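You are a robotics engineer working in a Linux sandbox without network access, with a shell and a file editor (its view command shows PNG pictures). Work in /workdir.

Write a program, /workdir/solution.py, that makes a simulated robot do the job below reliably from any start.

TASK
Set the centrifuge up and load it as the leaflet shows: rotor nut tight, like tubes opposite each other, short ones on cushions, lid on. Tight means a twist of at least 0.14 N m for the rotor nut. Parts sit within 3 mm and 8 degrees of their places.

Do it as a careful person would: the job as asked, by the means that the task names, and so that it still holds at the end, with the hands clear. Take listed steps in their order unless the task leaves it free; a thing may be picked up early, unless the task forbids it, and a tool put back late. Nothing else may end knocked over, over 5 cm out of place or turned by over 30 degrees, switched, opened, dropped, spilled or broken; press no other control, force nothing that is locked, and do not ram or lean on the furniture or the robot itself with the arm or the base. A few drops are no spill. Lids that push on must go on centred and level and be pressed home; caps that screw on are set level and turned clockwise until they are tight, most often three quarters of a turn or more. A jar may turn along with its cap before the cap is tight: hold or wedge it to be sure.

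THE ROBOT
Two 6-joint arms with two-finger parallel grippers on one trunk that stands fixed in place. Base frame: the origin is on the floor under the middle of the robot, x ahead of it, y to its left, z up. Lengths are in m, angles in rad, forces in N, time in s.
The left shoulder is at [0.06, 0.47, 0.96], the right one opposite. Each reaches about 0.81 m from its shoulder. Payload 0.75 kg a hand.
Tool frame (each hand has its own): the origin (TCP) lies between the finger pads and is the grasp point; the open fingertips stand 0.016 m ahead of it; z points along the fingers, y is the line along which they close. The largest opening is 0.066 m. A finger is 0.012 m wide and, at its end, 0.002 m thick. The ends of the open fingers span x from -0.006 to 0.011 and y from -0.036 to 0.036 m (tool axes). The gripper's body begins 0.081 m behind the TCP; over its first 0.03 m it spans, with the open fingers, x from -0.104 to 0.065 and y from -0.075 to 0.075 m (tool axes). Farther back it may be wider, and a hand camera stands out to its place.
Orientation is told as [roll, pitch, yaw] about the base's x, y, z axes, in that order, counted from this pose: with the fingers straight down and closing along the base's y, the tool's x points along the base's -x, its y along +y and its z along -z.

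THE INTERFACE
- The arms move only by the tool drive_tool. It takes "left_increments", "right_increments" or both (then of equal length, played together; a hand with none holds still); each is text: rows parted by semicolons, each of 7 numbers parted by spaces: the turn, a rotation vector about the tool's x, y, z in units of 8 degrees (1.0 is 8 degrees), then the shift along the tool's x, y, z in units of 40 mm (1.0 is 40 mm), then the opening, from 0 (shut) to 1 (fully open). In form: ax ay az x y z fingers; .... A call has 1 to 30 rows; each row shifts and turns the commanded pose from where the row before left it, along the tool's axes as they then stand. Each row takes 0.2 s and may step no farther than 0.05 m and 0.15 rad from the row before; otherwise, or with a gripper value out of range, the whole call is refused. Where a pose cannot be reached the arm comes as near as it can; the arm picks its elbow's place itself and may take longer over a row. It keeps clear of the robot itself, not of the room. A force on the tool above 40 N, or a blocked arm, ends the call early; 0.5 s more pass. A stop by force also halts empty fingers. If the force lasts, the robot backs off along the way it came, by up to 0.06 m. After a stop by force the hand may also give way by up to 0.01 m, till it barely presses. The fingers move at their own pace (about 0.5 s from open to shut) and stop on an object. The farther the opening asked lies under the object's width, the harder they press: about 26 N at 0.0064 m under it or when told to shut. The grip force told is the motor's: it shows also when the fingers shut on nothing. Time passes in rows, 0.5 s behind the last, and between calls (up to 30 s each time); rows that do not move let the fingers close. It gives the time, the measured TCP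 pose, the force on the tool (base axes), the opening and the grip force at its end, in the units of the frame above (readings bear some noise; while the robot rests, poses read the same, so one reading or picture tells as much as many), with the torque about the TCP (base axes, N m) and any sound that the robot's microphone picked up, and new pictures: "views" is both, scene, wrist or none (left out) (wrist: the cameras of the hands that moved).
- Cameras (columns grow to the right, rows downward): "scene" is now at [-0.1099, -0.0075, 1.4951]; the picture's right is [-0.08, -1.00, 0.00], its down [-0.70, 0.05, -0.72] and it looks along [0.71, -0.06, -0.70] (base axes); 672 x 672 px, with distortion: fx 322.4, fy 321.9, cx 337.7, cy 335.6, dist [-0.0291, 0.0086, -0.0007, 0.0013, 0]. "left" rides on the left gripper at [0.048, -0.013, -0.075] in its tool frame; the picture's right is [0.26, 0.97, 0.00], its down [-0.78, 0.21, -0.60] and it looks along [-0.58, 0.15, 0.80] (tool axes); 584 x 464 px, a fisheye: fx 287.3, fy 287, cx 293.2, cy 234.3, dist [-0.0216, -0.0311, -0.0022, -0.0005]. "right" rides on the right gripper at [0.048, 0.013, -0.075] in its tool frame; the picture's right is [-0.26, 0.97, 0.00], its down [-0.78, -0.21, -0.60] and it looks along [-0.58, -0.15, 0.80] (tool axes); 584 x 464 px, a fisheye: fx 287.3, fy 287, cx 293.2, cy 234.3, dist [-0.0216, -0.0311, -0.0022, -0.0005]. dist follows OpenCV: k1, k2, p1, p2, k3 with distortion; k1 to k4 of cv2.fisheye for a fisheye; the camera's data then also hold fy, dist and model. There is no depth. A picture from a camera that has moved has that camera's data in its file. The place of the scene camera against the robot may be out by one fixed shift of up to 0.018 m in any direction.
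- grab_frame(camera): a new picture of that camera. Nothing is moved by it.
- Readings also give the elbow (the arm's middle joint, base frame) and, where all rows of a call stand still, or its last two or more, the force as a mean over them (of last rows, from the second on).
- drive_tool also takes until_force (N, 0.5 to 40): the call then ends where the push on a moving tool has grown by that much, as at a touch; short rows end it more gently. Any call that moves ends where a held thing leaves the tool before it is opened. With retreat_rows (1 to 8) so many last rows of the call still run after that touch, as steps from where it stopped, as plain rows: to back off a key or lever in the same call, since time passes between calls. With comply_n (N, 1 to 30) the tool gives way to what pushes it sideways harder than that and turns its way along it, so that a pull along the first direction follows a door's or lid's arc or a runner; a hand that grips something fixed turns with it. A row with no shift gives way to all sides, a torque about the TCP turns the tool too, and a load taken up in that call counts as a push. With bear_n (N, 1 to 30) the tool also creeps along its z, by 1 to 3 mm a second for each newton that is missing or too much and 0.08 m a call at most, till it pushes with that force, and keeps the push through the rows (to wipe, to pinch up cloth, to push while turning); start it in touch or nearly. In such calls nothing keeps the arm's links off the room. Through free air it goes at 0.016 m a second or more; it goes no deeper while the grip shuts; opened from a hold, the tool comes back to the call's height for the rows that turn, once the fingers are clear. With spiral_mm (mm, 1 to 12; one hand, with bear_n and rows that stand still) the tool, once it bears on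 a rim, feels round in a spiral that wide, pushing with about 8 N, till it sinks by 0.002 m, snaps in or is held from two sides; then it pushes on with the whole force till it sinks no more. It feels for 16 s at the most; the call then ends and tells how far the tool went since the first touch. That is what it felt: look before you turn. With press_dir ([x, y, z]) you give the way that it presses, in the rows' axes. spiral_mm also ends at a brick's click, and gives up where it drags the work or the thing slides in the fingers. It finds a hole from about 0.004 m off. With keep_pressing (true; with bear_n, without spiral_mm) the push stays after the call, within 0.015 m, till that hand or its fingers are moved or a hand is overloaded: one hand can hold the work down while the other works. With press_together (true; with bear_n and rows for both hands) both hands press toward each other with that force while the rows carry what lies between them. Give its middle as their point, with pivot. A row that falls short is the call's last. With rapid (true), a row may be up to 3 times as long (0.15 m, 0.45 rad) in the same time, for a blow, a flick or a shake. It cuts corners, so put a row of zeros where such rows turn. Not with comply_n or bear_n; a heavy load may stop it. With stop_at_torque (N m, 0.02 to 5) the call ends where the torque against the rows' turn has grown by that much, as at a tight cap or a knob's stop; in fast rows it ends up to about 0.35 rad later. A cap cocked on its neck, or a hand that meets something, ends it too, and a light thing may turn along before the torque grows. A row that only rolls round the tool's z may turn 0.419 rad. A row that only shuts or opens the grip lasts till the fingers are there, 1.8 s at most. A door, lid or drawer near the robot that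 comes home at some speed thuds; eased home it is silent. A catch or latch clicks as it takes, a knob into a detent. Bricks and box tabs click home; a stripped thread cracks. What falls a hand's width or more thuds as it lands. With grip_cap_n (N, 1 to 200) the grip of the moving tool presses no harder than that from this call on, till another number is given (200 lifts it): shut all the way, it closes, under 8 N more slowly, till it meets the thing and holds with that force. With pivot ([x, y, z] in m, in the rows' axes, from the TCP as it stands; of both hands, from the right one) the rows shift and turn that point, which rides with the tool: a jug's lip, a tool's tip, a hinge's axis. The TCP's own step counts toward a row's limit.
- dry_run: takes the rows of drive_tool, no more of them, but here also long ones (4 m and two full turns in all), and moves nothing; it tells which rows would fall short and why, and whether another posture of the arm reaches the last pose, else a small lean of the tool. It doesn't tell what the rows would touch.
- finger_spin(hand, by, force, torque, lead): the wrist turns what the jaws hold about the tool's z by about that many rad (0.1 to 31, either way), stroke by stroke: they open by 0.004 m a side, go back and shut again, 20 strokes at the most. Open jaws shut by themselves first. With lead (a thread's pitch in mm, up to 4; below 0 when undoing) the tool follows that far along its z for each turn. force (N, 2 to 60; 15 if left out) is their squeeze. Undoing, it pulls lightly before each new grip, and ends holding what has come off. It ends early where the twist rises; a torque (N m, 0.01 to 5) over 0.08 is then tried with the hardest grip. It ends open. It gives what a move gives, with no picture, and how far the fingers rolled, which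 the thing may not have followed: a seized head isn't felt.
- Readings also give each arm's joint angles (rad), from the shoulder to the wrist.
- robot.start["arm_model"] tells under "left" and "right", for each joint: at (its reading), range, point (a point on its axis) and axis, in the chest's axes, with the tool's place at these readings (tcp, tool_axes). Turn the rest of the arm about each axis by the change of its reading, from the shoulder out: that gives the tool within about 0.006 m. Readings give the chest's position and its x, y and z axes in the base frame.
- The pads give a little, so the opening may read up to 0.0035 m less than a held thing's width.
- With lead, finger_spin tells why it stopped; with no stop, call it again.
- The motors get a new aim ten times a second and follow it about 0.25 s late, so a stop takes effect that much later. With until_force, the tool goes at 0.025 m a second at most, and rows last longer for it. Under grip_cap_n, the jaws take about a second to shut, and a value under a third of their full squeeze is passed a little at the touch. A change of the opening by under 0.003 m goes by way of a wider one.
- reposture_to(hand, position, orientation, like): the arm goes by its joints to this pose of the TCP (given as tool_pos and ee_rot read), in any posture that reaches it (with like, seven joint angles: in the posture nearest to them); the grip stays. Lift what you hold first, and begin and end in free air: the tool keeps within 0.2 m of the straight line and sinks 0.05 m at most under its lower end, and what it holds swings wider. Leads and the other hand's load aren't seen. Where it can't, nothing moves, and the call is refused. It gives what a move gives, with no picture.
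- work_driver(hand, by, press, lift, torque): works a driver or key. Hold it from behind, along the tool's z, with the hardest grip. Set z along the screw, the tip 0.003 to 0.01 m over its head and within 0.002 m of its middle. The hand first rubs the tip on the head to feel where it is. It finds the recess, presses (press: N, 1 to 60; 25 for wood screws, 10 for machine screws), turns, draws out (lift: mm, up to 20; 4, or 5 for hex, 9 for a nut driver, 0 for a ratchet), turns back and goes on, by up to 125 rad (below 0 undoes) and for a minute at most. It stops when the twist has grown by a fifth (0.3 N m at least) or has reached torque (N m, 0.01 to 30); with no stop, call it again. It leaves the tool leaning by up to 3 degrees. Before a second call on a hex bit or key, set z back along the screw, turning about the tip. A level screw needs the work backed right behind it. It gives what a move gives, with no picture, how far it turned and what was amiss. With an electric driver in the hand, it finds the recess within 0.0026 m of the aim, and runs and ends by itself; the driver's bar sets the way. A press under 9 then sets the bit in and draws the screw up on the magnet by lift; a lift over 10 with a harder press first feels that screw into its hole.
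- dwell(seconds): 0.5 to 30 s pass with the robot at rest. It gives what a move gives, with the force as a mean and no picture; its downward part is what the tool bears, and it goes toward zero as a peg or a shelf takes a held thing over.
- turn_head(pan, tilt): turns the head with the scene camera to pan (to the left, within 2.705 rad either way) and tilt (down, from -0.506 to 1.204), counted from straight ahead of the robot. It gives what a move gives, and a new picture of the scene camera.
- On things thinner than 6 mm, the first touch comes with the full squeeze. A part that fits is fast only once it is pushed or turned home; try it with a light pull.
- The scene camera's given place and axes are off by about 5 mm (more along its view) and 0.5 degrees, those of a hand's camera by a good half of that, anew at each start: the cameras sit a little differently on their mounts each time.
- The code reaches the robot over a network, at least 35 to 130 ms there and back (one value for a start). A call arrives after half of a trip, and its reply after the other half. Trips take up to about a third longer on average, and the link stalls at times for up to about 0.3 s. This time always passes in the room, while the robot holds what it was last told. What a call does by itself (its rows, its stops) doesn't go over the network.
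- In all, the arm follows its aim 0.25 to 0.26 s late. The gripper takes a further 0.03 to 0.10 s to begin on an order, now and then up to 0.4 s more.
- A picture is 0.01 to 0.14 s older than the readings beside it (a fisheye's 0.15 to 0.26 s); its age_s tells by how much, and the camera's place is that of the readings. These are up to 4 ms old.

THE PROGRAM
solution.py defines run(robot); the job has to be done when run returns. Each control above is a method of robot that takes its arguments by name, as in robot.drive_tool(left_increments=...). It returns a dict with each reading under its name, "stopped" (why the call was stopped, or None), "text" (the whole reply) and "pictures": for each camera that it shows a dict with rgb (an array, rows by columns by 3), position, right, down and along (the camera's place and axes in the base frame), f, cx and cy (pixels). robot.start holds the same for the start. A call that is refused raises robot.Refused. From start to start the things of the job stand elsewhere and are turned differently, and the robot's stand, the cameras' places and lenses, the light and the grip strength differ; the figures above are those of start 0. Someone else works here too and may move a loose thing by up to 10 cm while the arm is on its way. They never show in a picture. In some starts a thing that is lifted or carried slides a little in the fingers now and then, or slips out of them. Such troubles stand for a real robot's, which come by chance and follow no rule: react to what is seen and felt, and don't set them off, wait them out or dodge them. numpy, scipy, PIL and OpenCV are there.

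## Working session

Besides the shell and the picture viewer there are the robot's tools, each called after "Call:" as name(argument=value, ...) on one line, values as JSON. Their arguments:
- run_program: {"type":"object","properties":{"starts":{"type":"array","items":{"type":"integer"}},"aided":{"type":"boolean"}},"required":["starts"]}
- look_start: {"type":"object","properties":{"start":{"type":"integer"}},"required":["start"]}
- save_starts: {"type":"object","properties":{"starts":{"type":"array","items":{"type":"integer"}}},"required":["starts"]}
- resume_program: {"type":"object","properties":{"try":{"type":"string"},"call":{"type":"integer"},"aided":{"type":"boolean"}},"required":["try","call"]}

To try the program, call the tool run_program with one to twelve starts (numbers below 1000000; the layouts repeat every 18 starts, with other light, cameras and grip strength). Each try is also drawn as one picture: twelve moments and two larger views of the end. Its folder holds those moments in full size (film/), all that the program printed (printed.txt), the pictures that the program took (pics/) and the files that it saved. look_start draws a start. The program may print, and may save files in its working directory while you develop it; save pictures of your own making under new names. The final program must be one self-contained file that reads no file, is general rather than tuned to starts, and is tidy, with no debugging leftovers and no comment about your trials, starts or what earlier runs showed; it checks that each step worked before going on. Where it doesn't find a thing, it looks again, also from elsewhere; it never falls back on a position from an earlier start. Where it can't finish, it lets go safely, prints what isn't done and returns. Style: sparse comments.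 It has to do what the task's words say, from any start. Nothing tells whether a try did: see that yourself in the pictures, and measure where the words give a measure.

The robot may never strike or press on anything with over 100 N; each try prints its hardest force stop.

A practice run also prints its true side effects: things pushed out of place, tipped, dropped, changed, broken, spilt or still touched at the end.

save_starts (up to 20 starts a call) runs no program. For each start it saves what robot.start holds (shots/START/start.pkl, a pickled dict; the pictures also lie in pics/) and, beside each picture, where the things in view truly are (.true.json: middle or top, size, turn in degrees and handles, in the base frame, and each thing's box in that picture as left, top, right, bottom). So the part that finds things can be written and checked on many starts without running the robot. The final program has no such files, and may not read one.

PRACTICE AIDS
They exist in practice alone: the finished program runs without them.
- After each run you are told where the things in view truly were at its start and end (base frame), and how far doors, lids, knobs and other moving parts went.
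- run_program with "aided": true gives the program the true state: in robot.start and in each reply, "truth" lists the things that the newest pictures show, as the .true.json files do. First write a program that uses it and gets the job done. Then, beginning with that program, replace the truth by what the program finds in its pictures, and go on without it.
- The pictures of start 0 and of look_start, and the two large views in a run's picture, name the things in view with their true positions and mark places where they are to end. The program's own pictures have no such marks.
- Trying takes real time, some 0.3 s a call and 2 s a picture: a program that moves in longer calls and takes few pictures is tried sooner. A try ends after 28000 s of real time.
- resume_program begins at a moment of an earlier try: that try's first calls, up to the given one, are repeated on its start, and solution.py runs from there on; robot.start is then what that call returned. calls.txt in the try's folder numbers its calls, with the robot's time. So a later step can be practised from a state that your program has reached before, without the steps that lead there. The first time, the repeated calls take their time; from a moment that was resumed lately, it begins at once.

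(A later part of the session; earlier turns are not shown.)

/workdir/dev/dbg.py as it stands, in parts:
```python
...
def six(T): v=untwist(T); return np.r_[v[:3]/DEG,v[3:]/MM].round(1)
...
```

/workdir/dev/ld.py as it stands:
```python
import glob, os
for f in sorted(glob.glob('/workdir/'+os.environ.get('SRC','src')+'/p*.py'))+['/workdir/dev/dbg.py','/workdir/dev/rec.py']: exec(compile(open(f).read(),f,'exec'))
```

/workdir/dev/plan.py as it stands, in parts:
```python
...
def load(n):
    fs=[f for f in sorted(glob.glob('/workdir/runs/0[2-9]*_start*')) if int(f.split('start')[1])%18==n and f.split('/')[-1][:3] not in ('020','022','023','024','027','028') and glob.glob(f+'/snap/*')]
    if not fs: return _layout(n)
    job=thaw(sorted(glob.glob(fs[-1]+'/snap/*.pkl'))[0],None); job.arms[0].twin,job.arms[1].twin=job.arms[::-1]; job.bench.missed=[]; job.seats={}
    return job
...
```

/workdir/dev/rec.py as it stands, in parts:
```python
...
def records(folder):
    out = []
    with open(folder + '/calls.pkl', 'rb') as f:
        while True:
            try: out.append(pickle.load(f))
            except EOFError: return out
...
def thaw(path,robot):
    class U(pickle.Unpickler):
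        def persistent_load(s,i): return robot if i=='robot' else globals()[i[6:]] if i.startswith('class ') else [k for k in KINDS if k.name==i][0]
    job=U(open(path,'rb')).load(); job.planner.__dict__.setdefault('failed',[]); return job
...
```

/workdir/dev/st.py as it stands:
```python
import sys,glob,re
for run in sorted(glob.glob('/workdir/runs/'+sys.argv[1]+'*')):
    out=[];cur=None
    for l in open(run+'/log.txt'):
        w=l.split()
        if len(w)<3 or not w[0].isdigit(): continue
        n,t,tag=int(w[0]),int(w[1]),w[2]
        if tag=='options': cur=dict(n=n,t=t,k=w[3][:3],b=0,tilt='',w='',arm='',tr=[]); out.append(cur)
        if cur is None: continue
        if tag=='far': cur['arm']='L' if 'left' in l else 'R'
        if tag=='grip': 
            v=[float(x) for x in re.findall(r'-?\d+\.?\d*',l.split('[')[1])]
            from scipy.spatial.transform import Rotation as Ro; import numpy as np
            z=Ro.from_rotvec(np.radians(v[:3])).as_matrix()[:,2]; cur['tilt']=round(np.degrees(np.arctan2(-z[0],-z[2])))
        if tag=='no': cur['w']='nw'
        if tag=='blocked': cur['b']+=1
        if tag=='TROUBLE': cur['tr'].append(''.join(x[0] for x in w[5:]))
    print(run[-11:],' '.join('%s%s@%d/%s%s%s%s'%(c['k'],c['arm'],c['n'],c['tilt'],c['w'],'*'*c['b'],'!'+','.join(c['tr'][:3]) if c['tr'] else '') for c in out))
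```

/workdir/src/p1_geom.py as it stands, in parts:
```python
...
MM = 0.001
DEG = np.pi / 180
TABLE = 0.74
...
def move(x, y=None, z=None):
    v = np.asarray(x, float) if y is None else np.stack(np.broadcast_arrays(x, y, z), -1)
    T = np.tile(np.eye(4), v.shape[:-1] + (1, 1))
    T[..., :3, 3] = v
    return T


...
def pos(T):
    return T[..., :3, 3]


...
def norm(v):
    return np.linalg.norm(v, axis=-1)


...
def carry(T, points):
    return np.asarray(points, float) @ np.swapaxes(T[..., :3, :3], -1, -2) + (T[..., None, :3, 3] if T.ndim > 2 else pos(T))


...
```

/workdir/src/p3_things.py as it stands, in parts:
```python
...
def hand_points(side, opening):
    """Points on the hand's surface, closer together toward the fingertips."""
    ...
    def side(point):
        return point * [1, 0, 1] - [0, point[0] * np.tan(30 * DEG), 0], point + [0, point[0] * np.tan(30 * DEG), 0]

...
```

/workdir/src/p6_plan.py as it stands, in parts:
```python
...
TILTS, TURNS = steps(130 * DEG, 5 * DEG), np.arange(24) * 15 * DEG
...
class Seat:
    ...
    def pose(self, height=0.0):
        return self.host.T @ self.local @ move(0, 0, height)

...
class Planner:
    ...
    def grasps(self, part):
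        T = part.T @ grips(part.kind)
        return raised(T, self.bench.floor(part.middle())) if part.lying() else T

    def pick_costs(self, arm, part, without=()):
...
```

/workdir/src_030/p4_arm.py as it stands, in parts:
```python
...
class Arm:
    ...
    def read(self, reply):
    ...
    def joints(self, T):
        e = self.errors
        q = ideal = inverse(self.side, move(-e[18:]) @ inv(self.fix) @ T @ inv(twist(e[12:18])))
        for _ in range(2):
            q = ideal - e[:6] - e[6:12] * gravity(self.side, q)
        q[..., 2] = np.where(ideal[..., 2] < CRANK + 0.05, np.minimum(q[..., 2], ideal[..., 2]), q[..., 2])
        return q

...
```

View /workdir/v/a.png

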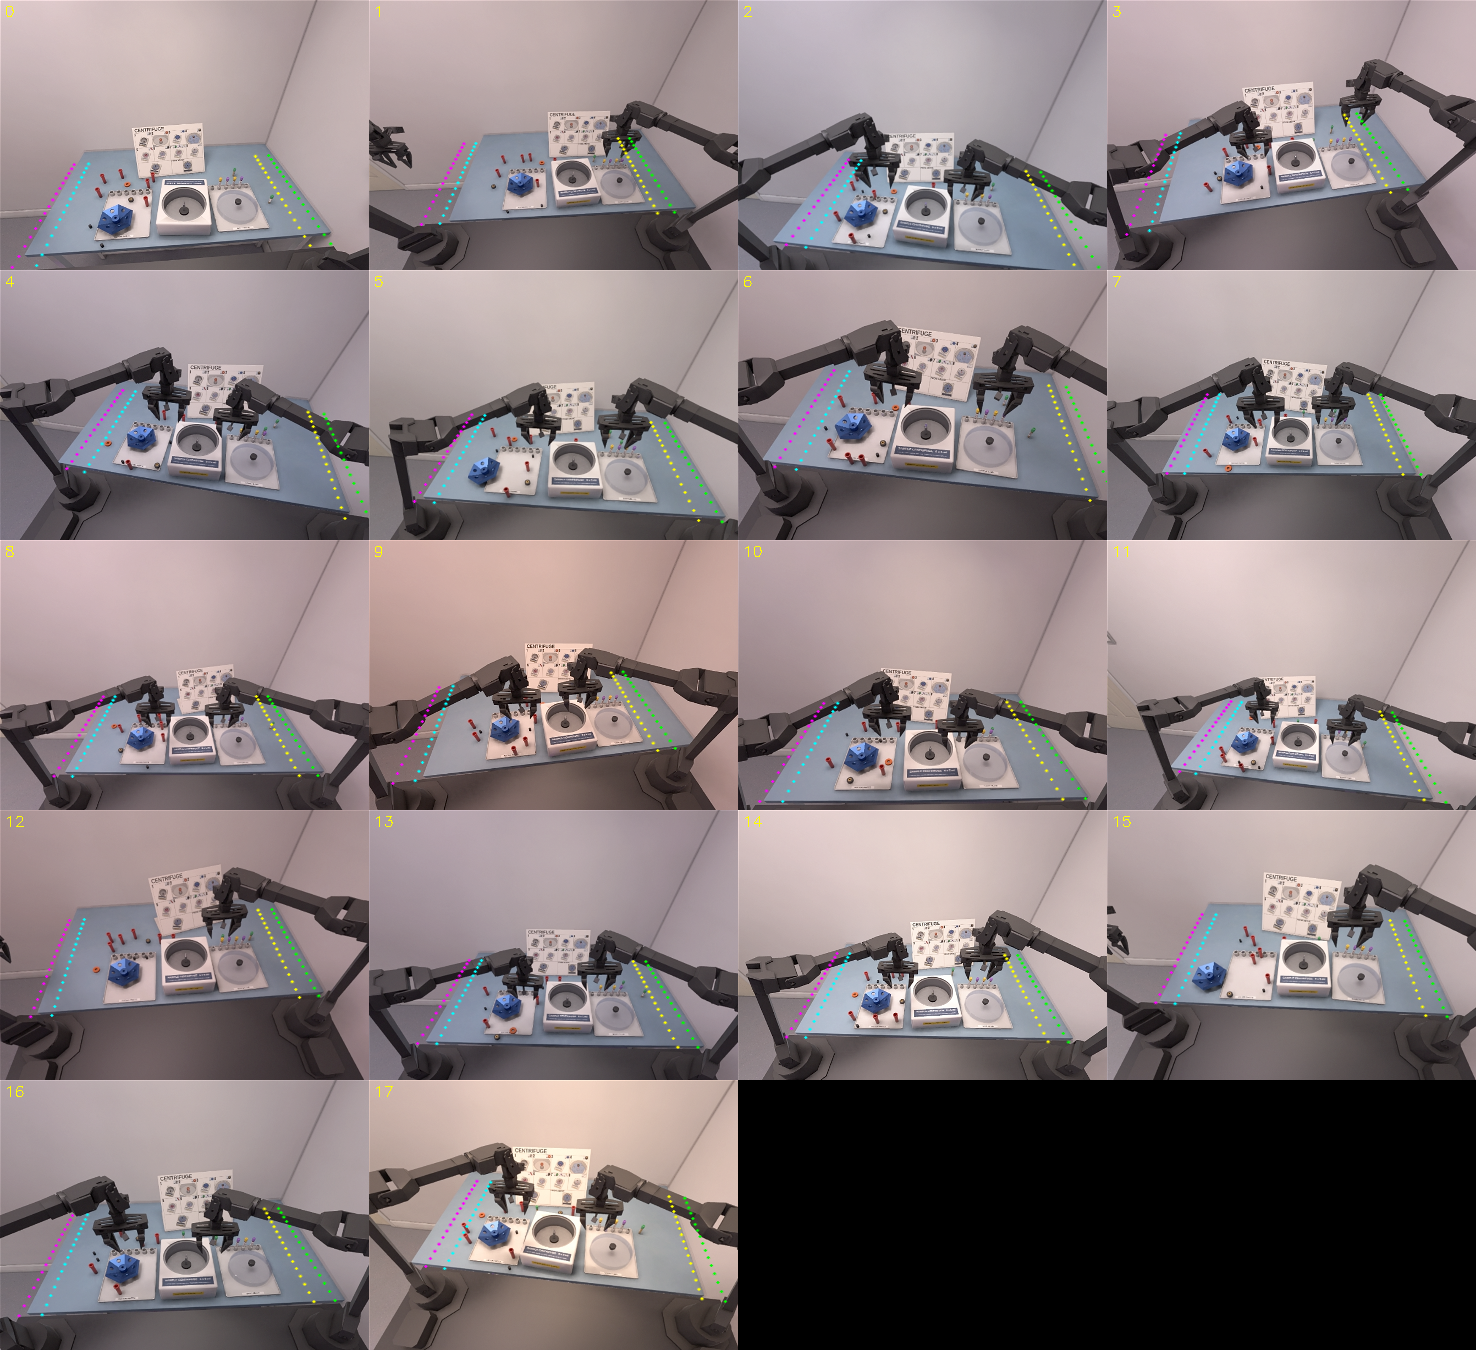

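```bash
cd /workdir && cat > /tmp/a.py <<'E'
exec(open('/workdir/dev/ld.py').read())
R=records('/workdir/runs/031_start58')
job=thaw(sorted(glob.glob('/workdir/runs/031_start58/snap/*'))[-1],None); a=job.arms[1]; a.fix=np.eye(4)
for n in (698,702,706,710,800,900):
    r=[x for x in R[:n+1] if 'right_tool_pos' in x[2]][-1][2]
    q=np.delete(r['right_joint angles'],2); P=carry(a.pose(q),hand_points('right',0.026)); print(n,P[P[:,1].argmin()].round(3), job.bench.machine.T[1,3])
E
python3 /tmp/a.py; grep -n "room\|slide\|options\|far\|grip\|TROUBLE\|NOT DONE\|relocate\|near" runs/031_start71/log.txt | cut -c1-230; echo; grep -n "room\|options\|far\|grip\|TROUBLE\|near\|shut\|hunted" runs/031_start58/log.txt | sed -n '20,75p' | cut -c1-230
```

```text
698 [ 0.33 -0.66  0.99] 0.0707070659184539
702 [ 0.33 -0.66  1.  ] 0.0707070659184539
706 [ 0.34 -0.66  1.  ] 0.0707070659184539
710 [ 0.34 -0.66  1.  ] 0.0707070659184539
800 [ 0.35 -0.67  1.15] 0.0707070659184539
900 [ 0.35 -0.67  1.16] 0.0707070659184539
33: 60  330 room [('sleeve', [23.8, 7.2, 4.1, 4.1, 4.1]), ('rotor nut', [63.9, 45.5, 24.9, 7.3, 4.7])]
34: 60  338 slide left 2.1 [139.  -80.3   7.3 409.4 128.3 820.3] [0.65 0.57 1.61 0.42 0.85 2.49]
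35: 61  361 slide right 2.8 [-106.5 -106.5  -10.4  412.9   13.2  818.8] [0.76 0.95 0.94 0.6  1.16 2.12]
62: 97  429 relocate 1.0 [  1.8  -1.7   2.7 -71.9  -3.4   0.9]
63: 99  442 far sleeve right 0.88 0.95 105 [ -1.3   1.9  -0.1 662.8  -8.8 736. ] [ 4.5  1.5 -2.2]
64: 99  442   grip inf [ -0.   50.   -0.  -43.8   0.  -28.4] [  0.53   1.71 -13.74   2.44   2.5    2.1 ]
65: 99  442 TROUBLE no grip was found on the sleeve
66: 99  442 TROUBLE no hand can get at the sleeve
67: 99  443 TROUBLE no hand can get at the sleeve
68: 99  443 TROUBLE no hand can get at the sleeve
69: 99  443 NOT DONE finding the things no hand can get at the sleeve

121:146  536 far rotor nut left 0.97 0.72 87 [ -3.7   0.   -0.1 302.4 246.6 744.9] [-1.3  0.7 -1.7]
122:146  537   grip 1.3 [   0.  -180.    -0.     3.7    0.    22.5] [0.7  0.37 2.21 0.1  0.53 0.63]
123:148  542 far rotor nut left 0.97 0.00 87 [ -1.9   0.1  -0.1 302.7 246.8 744.2] [ 0.3  0.3 -0.7]
124:148  543   grip 4.0 [-83.3 144.3 -11.    0.9   0.   22.1] [0.55 0.39 2.23 0.55 0.57 1.12]
125:150  548 far rotor nut left 0.97 0.86 75 [ -0.5   0.4  -0.1 302.1 246.5 745. ] [-0.6 -0.3  0.8]
126:150  549   grip 3.3 [-85.6 148.2  -7.5   1.8   0.   22.3] [0.62 0.38 2.21 0.35 0.56 1.37]
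127:152  554   near 0.63 87 [-0.  -0.1  0.4] [ -1.9   0.8  -0.2 302.1 246.4 745.4]
132:156  558   shut 26.7 [ 0.2 -0.1 -0.3 -0.4 -0.4 -1.3]
175:190  634 gripped [ 0.3 -0.6  0.3] 70.0 [-0.7  1.6  2.6] [-0.1   0.04 -0.08] -0.04 26.8
179:195  656 gripped [-0.5 -0.9 -0.9] 70.2 [-0.3  1.1  2.5] [-0.1   0.03 -0.03] 0.01 27.1
183:200  675 gripped [ 0.8 -0.2 -0.9] 70.0 [-2.7 -0.5  3.8] [0.16 0.12 0.06] -0.03 27.0
187:205  695 gripped [ 1.  -0.2  0.2] 69.9 [-2.2  2.4  1.9] [-0.12 -0.14 -0.09] -0.01 26.8
191:210  718 gripped [ 0.5 -0.6 -0.8] 70.4 [-5.4  8.8  2.6] [-0.07 -0.05 -0.05] -0.01 27.1
195:215  739 gripped [-0.2 -0.8 -0.2] 69.9 [-6.6  7.7  2.2] [ 0.03  0.05 -0.02] -0.04 27.0
199:220  760 gripped [-0.  -0.5  0.2] 70.2 [-3.2  4.9  0.3] [-0.16 -0.06 -0.12] -0.04 26.5
204:226  781 gripped [-1.  -0.5 -1.2] 70.0 [ 5.6 -7.4 -1.1] [0.08 0.01 0.07] 0.03 26.9
208:231  803 gripped [ 0.8 -0.2  0.9] 69.7 [-5.1  4.6  5.6] [-0.11  0.04 -0.09] -0.05 27.3
212:236  824 gripped [-0.2 -0.5 -0.4] 69.8 [-2.7  3.2  2.3] [0.17 0.16 0.03] -0.07 27.0
226:253  873 gripped [ 0.  -0.3 -0.3] 70.0 [-2.4  4.3  3. ] [ 0.04  0.03 -0.04] -0.06 27.2
230:258  897 gripped [-0.1 -0.2 -1. ] 69.9 [-0.6  0.9  3.3] [0.13 0.13 0.07] -0.01 27.0
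234:263  922 gripped [-0.  -0.1 -1.5] 70.1 [-3.6  0.   5.3] [0.22 0.18 0.09] -0.04 26.8
238:268  948 gripped [ 1.2  0.1 -0.7] 70.3 [-4.9  7.4  4.6] [-0.05 -0.08 -0.07] -0.03 27.2
242:273  976 gripped [ 0.1 -0.2 -0.4] 70.2 [-3.3  3.4  4. ] [0.11 0.15 0.05] -0.02 27.3
246:278 1004 gripped [ 0.5 -0.2 -0.9] 70.1 [-2.9  0.8  5.5] [0.18 0.19 0.06] -0.05 26.5
260:291 1045 options sleeve [0.66 0.36 0.74] [(np.float64(0.1), 'l', 'sleeve', [0.372, 0.026, 0.778])]
261:293 1054 far sleeve left 0.85 0.94 99 [ -0.3  -0.2   0.  662.3 355.8 738.3] [1.9 0.1 1.1]
262:293 1055   grip 0.1 [   0.  -155.    -0.    29.9    0.    67.7] [ 0.22  0.81  1.21 -0.14  0.69  0.32]
263:295 1059   near 0.86 99 [-1.2  0.5  2.1] [  0.1  -0.6   0.  661.1 356.2 740.3]
268:299 1063   shut 22.2 [ 0.1 -0.1 -0.1  0.1 -0.7 -0.5]
296:323 1118 options sleeve [0.65 0.3  0.74] [(np.float64(0.1), 'l', 'sleeve', [0.506, 0.116, 0.778])]
298:325 1126 far sleeve left 0.79 0.95 99 [ -0.2  -0.5   0.  654.1 300.9 739. ] [ 0.4  0.2 -0.5]
299:325 1126   grip 0.1 [ -20.3 -153.8    4.5   29.9    0.    67.7] [ 0.28  0.82  1.19 -0.01  0.68  0.04]
300:327 1131   near 0.85 99 [-1.   0.7  1.1] [ -0.1  -0.4   0.  653.1 301.6 740. ]
305:331 1135   shut 22.5 [-0.2  0.3  0.   0.3 -0.3  0.2]
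334:355 1196 options sleeve [0.64 0.18 0.74] [(np.float64(0.3), 'l', 'sleeve', [0.431, 0.151, 0.778])]
335:357 1204 far sleeve left 0.83 0.97 99 [ -0.2  -0.4   0.  640.1 178.4 738.8] [-1.   1.   0.6]
336:357 1204   grip 0.3 [ -58.  -140.    15.5   34.7    0.    65.2] [ 0.41  0.92  1.04  0.28  0.71 -0.53]
337:359 1209   near 0.80 101 [-1.   1.1  0.5] [ -0.1  -0.1   0.  639.1 179.5 739.3]
343:364 1213   shut 22.2 [ 0.1  0.2 -0.1  1.6 -0.6  0.1]
370:387 1272 options sleeve [0.27 0.37 0.74] [(np.float64(0.4), 'l', 'sleeve', [0.513, 0.038, 0.778])]
371:389 1281 far sleeve left 0.94 0.81 93 [ -0.5   0.   -0.  266.5 372.1 739.6] [-1.1 -2.1 -0.2]
372:389 1281   grip 0.4 [-159.8  -66.2   21.    19.7    0.    71.4] [ 0.25  0.08  2.47  0.33  0.75 -2.36]
373:391 1286   near 0.93 96 [ 1.1  0.1 -0.1] [ -0.5   0.1  -0.  267.6 372.2 739.6]
378:395 1290   shut 22.4 [-0.  -0.  -0.  -0.2 -0.3 -0.3]
408:420 1366 options sleeve [0.76 0.43 0.74] [(np.float64(0.7), 'l', 'sleeve', [0.366, 0.105, 0.778])]
409:422 1375 far sleeve left 0.96 0.99 101 [ -0.3  -0.1   0.  764.8 432.4 738.4] [ 3.5 -0.3 -1.3]
410:422 1375   grip 0.8 [   0.  -140.    -0.    43.6   -0.    59. ] [ 0.06  1.05  0.85 -0.07  0.55  0.13]
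411:424 1381   near 0.87 103 [-1.5  0.   1.4] [ -0.1  -0.2   0.  763.3 432.4 739.8]
418:431 1387   shut 22.0 [ 0.1  0.   0.1 -1.3 -0.7 -1.7]
454:461 1477 options sleeve [ 0.65 -0.02  0.74] [(np.float64(4.5), 'r', 'sleeve', [0.444, -0.01, 0.778])]
455:463 1484 far sleeve right 0.92 0.98 85 [ -1.9   0.9  -0.  654.6 -12.5 735.6] [ 3.   4.  -4.8]
456:463 1485   grip 46.6 [132.9  55.1  69.2 -47.1  -0.   47.1] [0.62 1.17 0.73 0.4  0.33 2.65]
457:463 1485 TROUBLE no grip was found on the sleeve
458:463 1493 options sleeve [ 0.66 -0.01  0.74] [(np.float64(46.6), 'r', 'sleeve', [0.444, -0.01, 0.778]), (np.float64(49.5), 'r', 'sleeve', [0.351, -0.029, 0.841]), (inf, None, 'sleeve', None)]
459:463 1493 TROUBLE no hand can get at the sleeve
460:465 1503 hunted sleeve 1 [ -0.2  -0.2  -0.  651.7 -15.4 736.1] (np.float64(0.8313421673952086), np.float64(0.9191919191919192))
```

```bash
cd /workdir && cat > /tmp/a.py <<'E'
exec(open('/workdir/dev/ld.py').read())
st=pickle.load(open('/workdir/shots/0/start.pkl','rb'))
print([j['range'] for j in st['arm_model']['right']['joints']] if 'joints' in st['arm_model']['right'] else st['arm_model']['right'])
for run,xy in (('031_start71',(0.658,-0.009)),('031_start58',(0.651,-0.016))):
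    job=thaw(sorted(glob.glob('/workdir/runs/%s/snap/*'%run))[0],None); b=job.bench
    p=min(b.parts,key=lambda p:norm(pos(p.T)[:2]-xy)); print(run,six(p.T),six(b.machine.T))
    M=b.machine.T
    for sh in (0,0.02,0.04,0.07):
      b.machine.T=move(-sh,0,0)@M
      for d in ((0,0,0),(2,2,0),(4,3,0),(2,2,-2),(0,0,-3)):
        p.T=move(*xy,TABLE)@move(np.array(d)*MM); out=[]
        for a in job.arms:
            a.fix=np.eye(4); c=job.planner.pick_costs(a,p); i=np.unravel_index(c.argmin(),c.shape); out.append((a.side[0],round(c[i],1),round(TILTS[i[0]]/DEG),a.joints(job.planner.grasps(p)[i]).round(2).tolist(),int((c<12).sum())))
        print(sh,d,out)
E
python3 /tmp/a.py; grep -n -A8 "^.*far sleeve right" runs/031_start58/log.txt | sed -n '9,60p' | cut -c1-200
```

```text
{'at': [-0.86882, -0.28641, 0.0, 1.86646, -0.0014, 1.59052, -0.8697], 'range': [[-3.05433, 3.05433], [-1.81514, 1.22173], [0.0, 0.0], [0.03491, 3.10669], [-3.05433, 3.05433], [-1.8326, 2.19911], [-3.05433, 3.05433]], 'point': [[0.06, -0.47, -0.0481], [0.06, -0.47, 0.0], [0.06, -0.47, 0.0], [0.0421, -0.4489, 0.3046], [0.1713, -0.6016, 0.3028], [0.2358, -0.678, 0.3019], [0.2338, -0.6757, 0.1972]], 'axis': [[0.0, 0.0, 1.0], [0.7636, 0.6457, 0.0], [0.0, 0.0, 0.0], [0.7636, 0.6457, 0.0], [0.6457, -0.7636, -0.0091], [0.7636, 0.6457, -0.0013], [-0.0196, 0.0212, -0.9996]], 'slides': [False, False, False, False, False, False, False], 'tcp': [0.232, -0.6737, 0.1022], 'tool_axes': [[-0.9998, -0.0002, 0.0188], [0.0002, 0.9998, 0.0212], [-0.0188, 0.0212, -0.9996]]}
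031_start71 [  0.4  -0.1  -0.  658.2 -10.3 738.2] [  0.    0.   -5.5 440.3  71.5 740. ]
0 (0, 0, 0) [('l', np.float64(inf), -130, [0.57, 1.7, -13.95, 2.34, 2.52, 2.09], 0), ('r', np.float64(18.3), 55, [0.6, 1.18, 0.7, 0.48, 0.32, -0.53], 0)]
0 (2, 2, 0) [('l', np.float64(inf), -130, [0.57, 1.7, -13.98, 2.34, 2.52, 2.09], 0), ('r', np.float64(35.3), -55, [0.6, 1.18, 0.73, 0.51, 0.3, 2.57], 0)]
0 (4, 3, 0) [('l', np.float64(inf), -130, [0.57, 1.7, -14.04, 2.35, 2.52, 2.1], 0), ('r', np.float64(32.3), 60, [0.6, 1.18, 0.75, 0.78, 0.21, -0.83], 0)]
0 (2, 2, -2) [('l', np.float64(inf), -130, [0.57, 1.7, -14.01, 2.34, 2.52, 2.09], 0), ('r', np.float64(38.4), 60, [0.6, 1.18, 0.77, 0.82, 0.2, -0.87], 0)]
0 (0, 0, -3) [('l', np.float64(inf), -130, [0.57, 1.7, -14.0, 2.34, 2.52, 2.09], 0), ('r', np.float64(26.1), 55, [0.6, 1.19, 0.69, 0.48, 0.32, -0.53], 0)]
0.02 (0, 0, 0) [('l', np.float64(inf), -130, [0.57, 1.7, -13.95, 2.34, 2.52, 2.09], 0), ('r', np.float64(5.3), 55, [0.6, 1.18, 0.7, 0.48, 0.32, -0.53], 2)]
0.02 (2, 2, 0) [('l', np.float64(inf), -130, [0.57, 1.7, -13.98, 2.34, 2.52, 2.09], 0), ('r', np.float64(10.7), 60, [0.6, 1.17, 0.77, 0.82, 0.2, -0.87], 1)]
0.02 (4, 3, 0) [('l', np.float64(inf), -130, [0.57, 1.7, -14.04, 2.35, 2.52, 2.1], 0), ('r', np.float64(8.7), 60, [0.6, 1.18, 0.75, 0.78, 0.21, -0.83], 1)]
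0.02 (2, 2, -2) [('l', np.float64(inf), -130, [0.57, 1.7, -14.01, 2.34, 2.52, 2.09], 0), ('r', np.float64(10.9), 60, [0.6, 1.18, 0.77, 0.82, 0.2, -0.87], 1)]
0.02 (0, 0, -3) [('l', np.float64(inf), -130, [0.57, 1.7, -14.0, 2.34, 2.52, 2.09], 0), ('r', np.float64(7.8), 55, [0.6, 1.19, 0.69, 0.48, 0.32, -0.53], 1)]
0.04 (0, 0, 0) [('l', np.float64(inf), -130, [0.57, 1.7, -13.95, 2.34, 2.52, 2.09], 0), ('r', np.float64(3.6), 55, [0.6, 1.18, 0.7, 0.48, 0.32, -0.53], 5)]
0.04 (2, 2, 0) [('l', np.float64(inf), -130, [0.57, 1.7, -13.98, 2.34, 2.52, 2.09], 0), ('r', np.float64(4.6), 60, [0.6, 1.17, 0.77, 0.82, 0.2, -0.87], 3)]
0.04 (4, 3, 0) [('l', np.float64(inf), -130, [0.57, 1.7, -14.04, 2.35, 2.52, 2.1], 0), ('r', np.float64(4.8), 60, [0.6, 1.18, 0.75, 0.78, 0.21, -0.83], 3)]
0.04 (2, 2, -2) [('l', np.float64(inf), -130, [0.57, 1.7, -14.01, 2.34, 2.52, 2.09], 0), ('r', np.float64(4.8), 60, [0.6, 1.18, 0.77, 0.82, 0.2, -0.87], 3)]
0.04 (0, 0, -3) [('l', np.float64(inf), -130, [0.57, 1.7, -14.0, 2.34, 2.52, 2.09], 0), ('r', np.float64(3.9), 55, [0.6, 1.19, 0.69, 0.48, 0.32, -0.53], 4)]
0.07 (0, 0, 0) [('l', np.float64(inf), -130, [0.57, 1.7, -13.95, 2.34, 2.52, 2.09], 0), ('r', np.float64(3.5), -55, [0.68, 1.17, 0.76, -0.45, 0.28, -2.59], 9)]
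0.07 (2, 2, 0) [('l', np.float64(inf), -130, [0.57, 1.7, -13.98, 2.34, 2.52, 2.09], 0), ('r', np.float64(4.0), -55, [0.68, 1.18, 0.73, -0.43, 0.3, -2.61], 7)]
0.07 (4, 3, 0) [('l', np.float64(inf), -130, [0.57, 1.7, -14.04, 2.35, 2.52, 2.1], 0), ('r', np.float64(4.8), 60, [0.6, 1.18, 0.75, 0.78, 0.21, -0.83], 5)]
0.07 (2, 2, -2) [('l', np.float64(inf), -130, [0.57, 1.7, -14.01, 2.34, 2.52, 2.09], 0), ('r', np.float64(4.2), -55, [0.68, 1.19, 0.73, -0.43, 0.3, -2.61], 6)]
0.07 (0, 0, -3) [('l', np.float64(inf), -130, [0.57, 1.7, -14.0, 2.34, 2.52, 2.09], 0), ('r', np.float64(3.7), -55, [0.68, 1.17, 0.76, -0.46, 0.28, -2.58], 8)]
031_start58 [ -0.1  -0.6  -0.  651.5 -16.6 740.4] [  0.    0.    3.7 439.3  70.7 740. ]
0 (0, 0, 0) [('l', np.float64(inf), -130, [0.58, 1.7, -13.9, 2.35, 2.51, 2.07], 0), ('r', np.float64(14.0), 50, [0.61, 1.17, 0.66, 0.32, 0.45, -0.41], 0)]
0 (2, 2, 0) [('l', np.float64(inf), -130, [0.57, 1.7, -13.93, 2.35, 2.51, 2.08], 0), ('r', np.float64(17.2), 55, [0.61, 1.15, 0.76, 0.5, 0.3, -0.59], 0)]
0 (4, 3, 0) [('l', np.float64(inf), -130, [0.57, 1.7, -13.99, 2.35, 2.51, 2.08], 0), ('r', np.float64(17.5), 55, [0.61, 1.16, 0.74, 0.49, 0.32, -0.57], 0)]
0 (2, 2, -2) [('l', np.float64(inf), -130, [0.57, 1.7, -13.97, 2.35, 2.51, 2.08], 0), ('r', np.float64(22.2), 55, [0.61, 1.15, 0.76, 0.51, 0.3, -0.6], 0)]
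0 (0, 0, -3) [('l', np.float64(inf), -130, [0.58, 1.7, -13.95, 2.34, 2.51, 2.07], 0), ('r', np.float64(14.1), 50, [0.61, 1.18, 0.66, 0.32, 0.45, -0.41], 0)]
0.02 (0, 0, 0) [('l', np.float64(inf), -130, [0.58, 1.7, -13.9, 2.35, 2.51, 2.07], 0), ('r', np.float64(5.7), 50, [0.61, 1.17, 0.66, 0.32, 0.45, -0.41], 2)]
0.02 (2, 2, 0) [('l', np.float64(inf), -130, [0.57, 1.7, -13.93, 2.35, 2.51, 2.08], 0), ('r', np.float64(8.0), 50, [0.68, 1.19, 0.63, -0.25, 0.47, 0.32], 1)]
0.02 (4, 3, 0) [('l', np.float64(inf), -130, [0.57, 1.7, -13.99, 2.35, 2.51, 2.08], 0), ('r', np.float64(15.0), -50, [0.69, 1.18, 0.67, -0.29, 0.43, -2.78], 0)]
0.02 (2, 2, -2) [('l', np.float64(inf), -130, [0.57, 1.7, -13.97, 2.35, 2.51, 2.08], 0), ('r', np.float64(18.7), -50, [0.69, 1.17, 0.7, -0.31, 0.42, -2.76], 0)]
0.02 (0, 0, -3) [('l', np.float64(inf), -130, [0.58, 1.7, -13.95, 2.34, 2.51, 2.07], 0), ('r', np.float64(9.4), 50, [0.68, 1.18, 0.66, -0.27, 0.44, 0.34], 2)]
0.04 (0, 0, 0) [('l', np.float64(inf), -130, [0.58, 1.7, -13.9, 2.35, 2.51, 2.07], 0), ('r', np.float64(2.9), 50, [0.68, 1.17, 0.67, -0.27, 0.45, 0.34], 5)]
0.04 (2, 2, 0) [('l', np.float64(inf), -130, [0.57, 1.7, -13.93, 2.35, 2.51, 2.08], 0), ('r', np.float64(3.6), 55, [0.69, 1.14, 0.77, -0.45, 0.3, 0.52], 6)]
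0.04 (4, 3, 0) [('l', np.float64(inf), -130, [0.57, 1.7, -13.99, 2.35, 2.51, 2.08], 0), ('r', np.float64(3.2), 55, [0.69, 1.16, 0.74, -0.43, 0.31, 0.5], 6)]
0.04 (2, 2, -2) [('l', np.float64(inf), -130, [0.57, 1.7, -13.97, 2.35, 2.51, 2.08], 0), ('r', np.float64(4.6), 55, [0.69, 1.15, 0.77, -0.45, 0.3, 0.52], 5)]
0.04 (0, 0, -3) [('l', np.float64(inf), -130, [0.58, 1.7, -13.95, 2.34, 2.51, 2.07], 0), ('r', np.float64(3.1), 50, [0.68, 1.18, 0.66, -0.27, 0.44, 0.34], 5)]
0.07 (0, 0, 0) [('l', np.float64(inf), -130, [0.58, 1.7, -13.9, 2.35, 2.51, 2.07], 0), ('r', np.float64(2.3), 55, [0.69, 1.13, 0.8, -0.47, 0.28, 0.55], 14)]
0.07 (2, 2, 0) [('l', np.float64(inf), -130, [0.57, 1.7, -13.93, 2.35, 2.51, 2.08], 0), ('r', np.float64(2.5), 55, [0.69, 1.14, 0.77, -0.45, 0.3, 0.52], 12)]
0.07 (4, 3, 0) [('l', np.float64(inf), -130, [0.57, 1.7, -13.99, 2.35, 2.51, 2.08], 0), ('r', np.float64(2.8), 55, [0.69, 1.16, 0.74, -0.43, 0.31, 0.5], 11)]
0.07 (2, 2, -2) [('l', np.float64(inf), -130, [0.57, 1.7, -13.97, 2.35, 2.51, 2.08], 0), ('r', np.float64(2.7), 55, [0.69, 1.15, 0.77, -0.45, 0.3, 0.52], 11)]
0.07 (0, 0, -3) [('l', np.float64(inf), -130, [0.58, 1.7, -13.95, 2.34, 2.51, 2.07], 0), ('r', np.float64(2.4), 55, [0.69, 1.14, 0.8, -0.48, 0.28, 0.55], 13)]
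463-467 1519   grip 30.2 [  32.6 -121.6  -17.    54.5   -0.    47.1] [ 0.69  1.19  0.69 -0.37  0.35  0.44]
464-469 1527   near 0.77 73 [-2.4 -3.7  2.9] [ -0.2  -0.3   0.  652.5 -16.6 736.8]
465-469 1527    settle [ -0.1   0.1  -0.5 -25.    2.2 -12.7] [-7.4 -7.   5.4]
466-470 1533    settle [ -0.1  -1.1   0.6 -25.9   0.5 -13.5] [6.1 6.2 3. ]
467-471 1538    settle [ -0.1  -1.6   0.6 -26.3   0.4 -13.6] [ 1.4  0.8 12.3]
468-473 1542   shut 0.0 [-0.1  1.7 -0.5 27.4  0.3 13.1]
469-473 1542 TROUBLE the fingers missed the sleeve
470-479 1557 hunted sleeve 2 [  0.2  -0.5  -0.  650.7 -16.6 738.9] (np.float64(1.2499879571197994), np.float64(0.8697916666666666))
--
472:482 1576 far sleeve right 0.85 0.97 85 [ -0.7   0.1  -0.  654.7 -11.9 735.7] [ 4.   4.7 -3.2]
473-482 1576   grip 31.2 [  48.6 -117.3  -25.3   54.5   -0.    47.1] [ 0.61  1.18  0.71  0.44  0.33 -0.53]
474-484 1584   near 0.77 69 [-2.8 -3.8  0.7] [  0.2  -0.6   0.  651.9 -15.7 736.5]
475-484 1584    settle [ -0.2   0.2  -0.  -27.4   1.3 -12.7] [-4.5 -2.5  1.9]
476-485 1585    settle [ -0.    0.2  -0.  -10.9  -0.9  -8. ] [ 7.6  5.3 -3. ]
477-486 1586    settle [ 0.1 -0.9 -0.1 -9.   0.  -3.5] [-3.9 -2.1  2.5]
478-487 1587    settle [-0.1 -0.4 -0.  -3.  -0.9 -1.4] [-0.4  0.6  1.3]
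479-488 1588    settle [ 0.1 -0.1 -0.1 -2.3 -0.  -1.1] [-6.3 -3.4  1.8]
480-489 1590    settle [ 0.3  0.   0.1 -0.7 -0.8 -0.3] [-6.4 -4.   2.5]
```

```bash
cd /workdir && cat > /tmp/a.py <<'E'
exec(open('/workdir/dev/ld.py').read())
R=records('/workdir/runs/031_start58')
for n in list(range(468,473))+list(range(483,490)):
    name,kw,r=R[n]
    print(n,name,np.round(kw.get('like',0),3),np.round(kw.get('position',0),3),np.round(r.get('right_tool_pos',0),3),np.round(r.get('right_joint angles',0),3),r.get('right_ft_force'),r.get('stopped'),r.get('clock'))
print(R[470][2]['text'][-400:])
E
python3 /tmp/a.py; grep -c REFUSED runs/031*/log.txt; grep -h "TROUBLE" runs/031*/log.txt | cut -d' ' -f3- | sed 's/^ *[0-9]* *//' | sort | uniq -c | sort -rn
```

```text
468 drive_tool 0 0 [ 0.65 -0.02  0.84] [ 0.69  1.12  0.    0.71 -0.33  0.39  0.39] [-7.4, -7.0, 5.4] None 786.9
469 grab_frame 0 0 0 0 None None None
470 reposture_to [ 0.68  1.07  0.    0.76 -0.38  0.34  0.45] [ 0.66 -0.02  0.87] [ 0.65 -0.02  0.84] [ 0.68  1.11  0.    0.75 -0.37  0.35  0.44] [6.1, 6.2, 3.0] None 788.0
471 reposture_to [ 0.69  1.11  0.    0.77 -0.38  0.34  0.45] [ 0.65 -0.02  0.83] [ 0.65 -0.02  0.84] [ 0.68  1.11  0.    0.76 -0.39  0.34  0.46] [1.4, 0.8, 12.3] None 788.8
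472 reposture_to [ 0.68  1.07  0.    0.75 -0.39  0.33  0.46] [ 0.66 -0.01  0.87] [ 0.65 -0.02  0.84] [ 0.68  1.1   0.    0.76 -0.38  0.34  0.46] [-1.1, -1.4, -0.1] None 789.6
483 drive_tool 0 0 [ 0.65 -0.02  0.84] [ 0.61  1.11  0.    0.73  0.39  0.37 -0.48] [-4.5, -2.5, 1.9] None 821.2
484 grab_frame 0 0 0 0 None None None
485 reposture_to [ 0.61  1.06  0.    0.78  0.46  0.31 -0.55] [ 0.66 -0.02  0.87] [ 0.65 -0.02  0.83] [ 0.61  1.12  0.    0.78  0.46  0.32 -0.55] [7.6, 5.3, -3.0] None 822.3
486 reposture_to [ 0.62  1.12  0.    0.76  0.49  0.29 -0.58] [ 0.65 -0.02  0.83] [ 0.65 -0.02  0.82] [ 0.61  1.13  0.    0.78  0.49  0.3  -0.59] [-3.9, -2.1, 2.5] None 823.1
487 reposture_to [ 0.61  1.13  0.    0.78  0.48  0.3  -0.58] [ 0.65 -0.02  0.82] [ 0.65 -0.02  0.82] [ 0.61  1.14  0.    0.78  0.51  0.3  -0.6 ] [-0.4, 0.6, 1.3] None 823.9
488 reposture_to [ 0.62  1.13  0.    0.76  0.47  0.3  -0.57] [ 0.65 -0.02  0.83] [ 0.65 -0.02  0.82] [ 0.61  1.14  0.    0.78  0.48  0.3  -0.58] [-6.3, -3.4, 1.8] None 824.7
489 reposture_to [ 0.61  1.13  0.    0.77  0.48  0.29 -0.58] [ 0.66 -0.02  0.82] [ 0.65 -0.02  0.81] [ 0.61  1.14  0.    0.78  0.47  0.3  -0.56] [-6.4, -4.0, 2.5] None 825.5
ht_ee_rot: [0.012, -0.962, 0.517]
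right_ft_force: [6.1, 6.2, 3.0]
right_wrist_torque: [-0.22, 0.53, -0.07]
right_opening: 0.0331
right_gripper_force: 0.1
right_joint angles: [0.684, 1.11, 0.0, 0.749, -0.368, 0.349, 0.443]
right_elbow: [0.289, -0.2848, 1.0387]
chest position: [-0.0002, -0.0002, 0.96]
chest axes: [[1.0, 0.0, 0.0001], [0.0, 1.0, 0.0], [-0.0001, 0.0, 1.0]]
head pan, tilt: [0.0, 0.852]
runs/031_start54/log.txt:0
runs/031_start55/log.txt:0
runs/031_start56/log.txt:0
runs/031_start57/log.txt:3
runs/031_start58/log.txt:0
runs/031_start64/log.txt:0
runs/031_start66/log.txt:0
runs/031_start67/log.txt:0
runs/031_start68/log.txt:0
runs/031_start71/log.txt:0
     20 TROUBLE the right arm was stopped on its way
      4 TROUBLE no hand can get at the sleeve
      2 TROUBLE the fingers missed the sleeve
      2 TROUBLE no grip was found on the sleeve
      1 TROUBLE the sleeve would not go in
      1 TROUBLE the sleeve is not where it was
      1 TROUBLE the rotor slipped out of the fingers
      1 TROUBLE the purple tube is not where it was
      1 TROUBLE the purple tube could not be held over its place
      1 TROUBLE the fingers missed the cushion
      1 TROUBLE the damper ring is not where it was
```

```bash
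cd /workdir && python3 dev/st.py 031 | cut -c1-420; n=$(grep -n "would not go in" runs/031_start67/log.txt | cut -d: -f1); sed -n "$((n-75)),$((n+22))p" runs/031_start67/log.txt | grep -v "    up\|settle" | cut -c1-170
```

```text
031_start54 damL@58/-30 rotL@97/30 rotL@133/25 sleL@283/15 sleL@315/40 sleL@349/40 sleL@381/20 sleL@417/55 sleL@452/60* cusL@503/15 cusL@535/55 yelR@565/20 yelR@598/25 purR@630/15 greR@662/15 greR@692/35 purR@720/40 lidR@753/15
031_start55 damL@180/50 damR@205/-5 rotL@242/40 rotL@279/45 sleR@428/20** sleR@531/35 sleL@567/50 sleL@602/50 sleL@635/65 sleL@675/65 cusR@705/10!mtc cusR@721/10 cusL@750/20 cusR@774/10 purR@808/20 greR@840/25 yelR@869/15 greR@901/15 yelR@928/15 purR@958/15 lidR@992/-5
031_start56 damL@152/15 rotL@189/5 rotL@224/5 sleL@368/20 sleL@401/25 sleL@432/15 sleL@463/30 sleL@494/10 sleL@528/20 cusL@558/10 cusL@590/10 yelR@617/15 purR@650/35 purR@684/35 greR@717/25 yelR@749/55 greR@779/55 lidR@808/30
031_start57 damL@58/50 damR@83/5 rotL@119/40 rotL@155/45 sleR@294/20 sleL@326/55 sleL@361/75 sleL@391/70 sleR@423/10!inwiw sleL@435/20 sleR@458/20 sleL@490/65 sleR@515/20!mts sleR@527/20* cusR@607/10 cusL@634/20 cusR@657/10 purR@693/20 purR@723/15 yelR@754/15 greR@786/30 yelR@815/30 greR@845/35 lidR@874/0
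031_start58 damL@59/5 rotL@96/5!sootf rotL@110/5 rotL@144/-10 sleL@291/25 sleL@323/25 sleL@355/30 sleL@387/15 sleL@420/40 sleR@461/-55!wfots sle@463/!cgats sleR@465/55!mts sleR@479/55 cusL@514/10 cusL@543/10 greR@570/15 purR@601/35 yelR@633/25 purR@667/40!tcnbhoip purR@689/40!tinwiw pur@697/!awsoiw pur@709/!awsoiw pur@721/!awsoiw pur@733/!awsoiw pur@745/!awsoiw pur@757/!awsoiw pur@769/!awsoiw pur@781/!awsoiw pur@793/
031_start64 damL@55/20 rotL@93/30 rotL@126/30 sleL@288/15 sleL@320/20 sleL@355/35 sleL@386/40 sleL@420/50 sleR@448/45 cusL@480/55 cusL@506/10 yelR@536/20 purR@568/15 greR@600/20 yelR@629/25 greR@659/30 purR@688/40 lidR@719/10*
031_start66 damL@83/20 rotL@119/25 rotL@152/30 sleL@298/15 sleL@330/20 sleL@361/35 sleL@393/40 sleL@430/50 sleL@460/50 cusL@494/15 cusL@521/15 cusR@543/10 yelR@572/15 yelR@603/20 greR@635/20 purR@664/15 greR@696/25 purR@724/40 lidR@754/10
031_start67 damL@244/20 rotL@281/25 rotL@314/25 sleR@471/15 sleL@501/15 sleL@532/20 sleL@564/35 sleL@598/35 sleL@630/50 cusL@662/10 cusL@695/35 cusR@718/10 yelR@746/20 yelR@779/15 greR@811/10 greR@839/25 purR@870/15 purR@902/35 lidR@934/10
031_start68 damL@58/20!rinwiw damL@66/20 rotL@105/25 rotL@140/25 sleL@317/20 sleL@353/35 sleL@387/35 sleL@420/15 sleR@452/40 sleL@488/50 cusL@526/10 cusL@554/75 yelR@584/20 purR@615/10 yelR@647/25 purR@679/45 greR@710/35 greR@740/45 lidR@771/15
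031_start71 
 58  320 part rotor nut [2.33 0.8 ] [ -0.7  -1.3  -0.  263.6 303.6 743.4]
 58  320 part yellow tube [9.51 0.69] [  -2.9    0.3   -0.1  558.3 -342.2  741. ]
 58  320 part yellow tube [9.21 0.59] [   1.     3.6   -0.6  555.2 -256.7  740.7]
 58  320 part purple tube [8.81 0.75] [   0.1    1.7    0.3  556.7 -377.7  743.1]
 58  320 part purple tube [8.3  0.62] [   2.1    2.1    0.4  556.6 -295.2  740.3]
 58  320 part green tube [9.12 0.75] [  -3.1   -0.9   -0.2  628.3 -421.6  739.1]
 58  320 part green tube [6.93 0.74] [  -1.6    0.7    0.1  548.7 -529.1  737.8]
 58  320 part cushion [7.9 1. ] [ -0.6  -1.   -0.  616.   91.9 738.9]
 58  320 part cushion [2.83 0.88] [  0.5   0.5   0.  443.3 417.2 738.5]
 58  320 snapshot 321
 58  324 room [('sleeve', [49.9, 40.8, 9.1, 3.9])]
 58  329 slide left 2.9 [ 106.5 -106.5   10.4  436.1    3.   818.8] [0.7  0.98 0.88 0.62 1.23 2.15]
 59  351 slide right 2.1 [-139.   -80.3   -7.3  432.5 -112.2  820.3] [0.64 0.65 1.47 0.45 0.9  2.44]
 62  367    push -2 3 [ 8.5 -6.2 -0.4]
 63  368    push 0 0 [ 6.   4.3 -2.5]
 64  369    push 1 6 [12.9 -8.7  1.7]
 65  370    push 4 3 [ 8.4  6.2 -0.7]
 66  372    push 5 10 [ 15.1 -10.1   2. ]
 67  373    push 6 6 [12.2  7.7 -1.3]
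 68  374    push 8 13 [ 15.4 -10.6   1.8]
 69  375    push 9 9 [16.6 11.   1.2]
 70  376    push 11 15 [16.6 -9.4  2.2]
 71  378    push 14 11 [12.5  7.   0.9]
 72  380    push 17 15 [13.4 -6.4  4.1]
 73  381    push 20 12 [11.8  6.5  3.9]
 74  382    push 24 15 [15.5 -6.1  3.1]
 75  384    push 27 13 [9.9 7.1 4.1]
 76  385    push 31 14 [15.9 -7.6  2.6]
 77  386    push 35 14 [10.2  6.9  4. ]
 78  388    push 39 14 [15.6 -7.   4.1]
 79  389    push 44 15 [10.3  6.7  5.6]
 80  390    push 48 14 [15.5 -6.5  3.8]
 81  391    push 53 15 [9.3 6.5 4.2]
 82  393    push 58 14 [14.3 -7.4  3.3]
 83  394    push 62 16 [10.8  8.3  4.5]
 91  415 relocate 1.0 [  0.2  -0.1   2.8 -53.    3.   -0.4]
 93  431 far sleeve right 0.91 0.99 103 [  0.    0.1   0.  657.3 -14.3 738.2] [ 1.6  2.8 -2.3]
 93  432   grip 6.4 [  48.6 -117.3  -25.3   54.5    0.    47.1] [ 0.6   1.17  0.73  0.51  0.3  -0.6 ]
 95  438   near 0.76 85 [-1.1 -0.4  1.7] [  0.3  -0.1  -0.  656.2 -14.7 739.9]
 99  443   shut 21.5 [-0.3  0.7  0.1  1.5 -0.  -0.6]
100  447 place sleeve 0.2 [-0.61  0.72  1.57  0.95  1.36 -2.39]
103  460 TEXT right stopped in row 4 (right hand): the arm was blocked; the commanded pose is now the measured one ['the right forearm leant on something, up to 18 N', 's
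106  465   held 0.64 [69, 69] [-0.3  0.5  0.4  0.5 -0.7  2.8] to seat [ -0.7  -0.2  30.8   8.5   7.  110.2]
106  465    lower [-0.7 -0. ] [  8.5   7.  110.2] [-1.8  2.  -0.6] 0
107  468    lower [-0.5 -0.6] [  5.2   8.  106.8] [ 0.3 -0.7  1.1] 1
108  469    lower [-0.9 -0.8] [  5.7   7.  103.6] [1.8 2.1 2.5] 3
109  470    lower [-0.5 -0.5] [  3.7   7.1 101.2] [1.2 2.5 2.7] 5
110  471    lower [-0.6 -0.3] [ 3.3  6.5 99.3] [0.6 2.1 3.2] 8
110  471 blocked 0
111  473 place sleeve 0.2 [-0.62  0.72  1.57  0.95  1.37 -2.41]
112  475 TEXT right stopped in row 3 (right hand): the arm was blocked; the commanded pose is now the measured one ['the right forearm leant on something, up to 33 N', 'h
118  485 TEXT right stopped in row 6 (right hand): the arm was blocked; the commanded pose is now the measured one ['the right forearm leant on something, up to 14 N', 'h
121  490   held 0.80 [68, 68] [-0.1  0.8  0.1  0.4 -0.1 -0.8] to seat [-1.8 -0.3 31.3  8.1  4.9 89.2]
121  490    lower [-1.8  0.2] [ 8.1  4.9 89.2] [-2.1  1.6 -0.7] 0
122  493    lower [-1.1 -0.5] [ 6.   6.9 89.1] [1.2 3.  1.6] 5
123  494    lower [-0.9 -0.5] [ 5.3  6.9 87.7] [1.3 0.  1.5] 8
123  494 blocked 1
124  496 place sleeve 0.2 [-0.62  0.72  1.57  0.96  1.38 -2.42]
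125  498 TEXT right stopped in row 3 (right hand): the arm was blocked; the commanded pose is now the measured one ['the right forearm leant on something, up to 28 N', 'h
131  507 TEXT right stopped in row 4 (right hand): the arm was blocked; the commanded pose is now the measured one ['the right forearm leant on something, up to 16 N', 'h
134  512   held 0.80 [69, 69] [ 0.   0.2 -0.  -0.1 -0.   0.2] to seat [ -1.7  -0.8  31.    7.3   5.8 125.8]
134  512    lower [-1.8 -0.3] [  7.3   5.8 125.8] [-0.4  0.7 -1.1] 0
135  514    lower [-1.5 -0.5] [  5.3   6.5 126.8] [0.2 2.  1.2] 6
136  516    lower [-1.1 -0.5] [  4.2   7.2 126.9] [1.8 2.2 2. ] 11
136  516 blocked 2
137  517 place sleeve 0.2 [-0.62  0.73  1.57  0.97  1.38 -2.42]
140  523 TEXT right stopped in row 5 (right hand): the arm was blocked; the commanded pose is now the measured one ['the right forearm leant on something, up to 16 N', 'h
143  528   held 0.79 [69, 69] [ 0.  -0.  -0.1  0.   0.1 -0. ] to seat [ -2.7  -1.5  31.5   8.9   4.  121.9]
143  528    lower [-2.9 -0.8] [  8.9   4.  121.9] [-0.9  1.1 -2.8] 0
144  531    lower [-1.9 -0.5] [  5.9   5.4 123.9] [0.7 2.9 0.9] 7
144  531 blocked 3
145  533 TROUBLE the sleeve would not go in
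146  535 TEXT right stopped in row 2 (right hand): the arm was blocked; the commanded pose is now the measured one ['the right forearm leant on something, up to 26 N', 'h
148  538 place sleeve 0.2 [-0.26  0.7   1.6   1.02  1.32 -2.38]
152  549   held 0.72 [69, 69] [ 0.1  0.  -0.2 -0.   0.2  0.1] to seat [-1.7 -1.7 44.9  7.9 -6.4 30.6]
152  549    lower [-2.1 -0.9] [ 7.9 -6.4 30.6] [ 0.  -0.8  1.1] 0
153  552    lower [-0.9 -0.3] [ 2.8 -3.3 30.2] [-0.1 -0.4  1.7] 4
154  553    lower [-0.5 -0.2] [ 1.8 -1.4 26.5] [-0.5  0.2  1.5] 5
155  554    lower [-0.7 -0.2] [ 1.9 -1.9 23.1] [ 0.4 -0.8  0.7] 5
156  555    lower [0.  0.1] [-0.5 -0.8 16.6] [-2.8  0.4  0.8] 4
157  556    lower [-0.2  0. ] [ 0.7 -0.7 13.6] [-2.1  0.7  1.4] 4
158  557    lower [-0.4 -0.2] [ 2.5 -1.1  9.9] [-2.9  0.3  2.4] 4
159  558    lower [-0.1 -0.2] [0.6 0.1 6.2] [ 0.8 -0.3  1.8] 3
160  560    lower [-0.2  0.1] [ 0.2 -0.9  3.5] [-3.8  1.1  2.1] 3
161  561    lower [-0.2  0.1] [ 0.1 -0.7  0.3] [-3.3 -1.3  4.7] 3
164  567 slide left 2.2 [ 118.  -118.    43.2  437.9    7.4  818.8] [0.82 0.71 1.4  0.27 0.53 2.3 ]
165  574 slide right 2.3 [-142.5  -82.3  -31.6  436.4 -108.1  819.3] [0.71 0.54 1.71 0.34 0.46 2.51]
169  585    push -1 3 [-4.1  3.   1.5]
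170  586    push 1 0 [-3.3 -1.5  2. ]
171  587    push 4 5 [-8.5  3.5  3. ]
172  588    push 5 1 [-5.1 -0.8  1.6]
173  589    push 7 6 [-11.    1.5   4. ]
174  590    push 8 1 [-6.3 -0.4  3.4]
175  591    push 10 7 [-12.5   1.    4. ]
```

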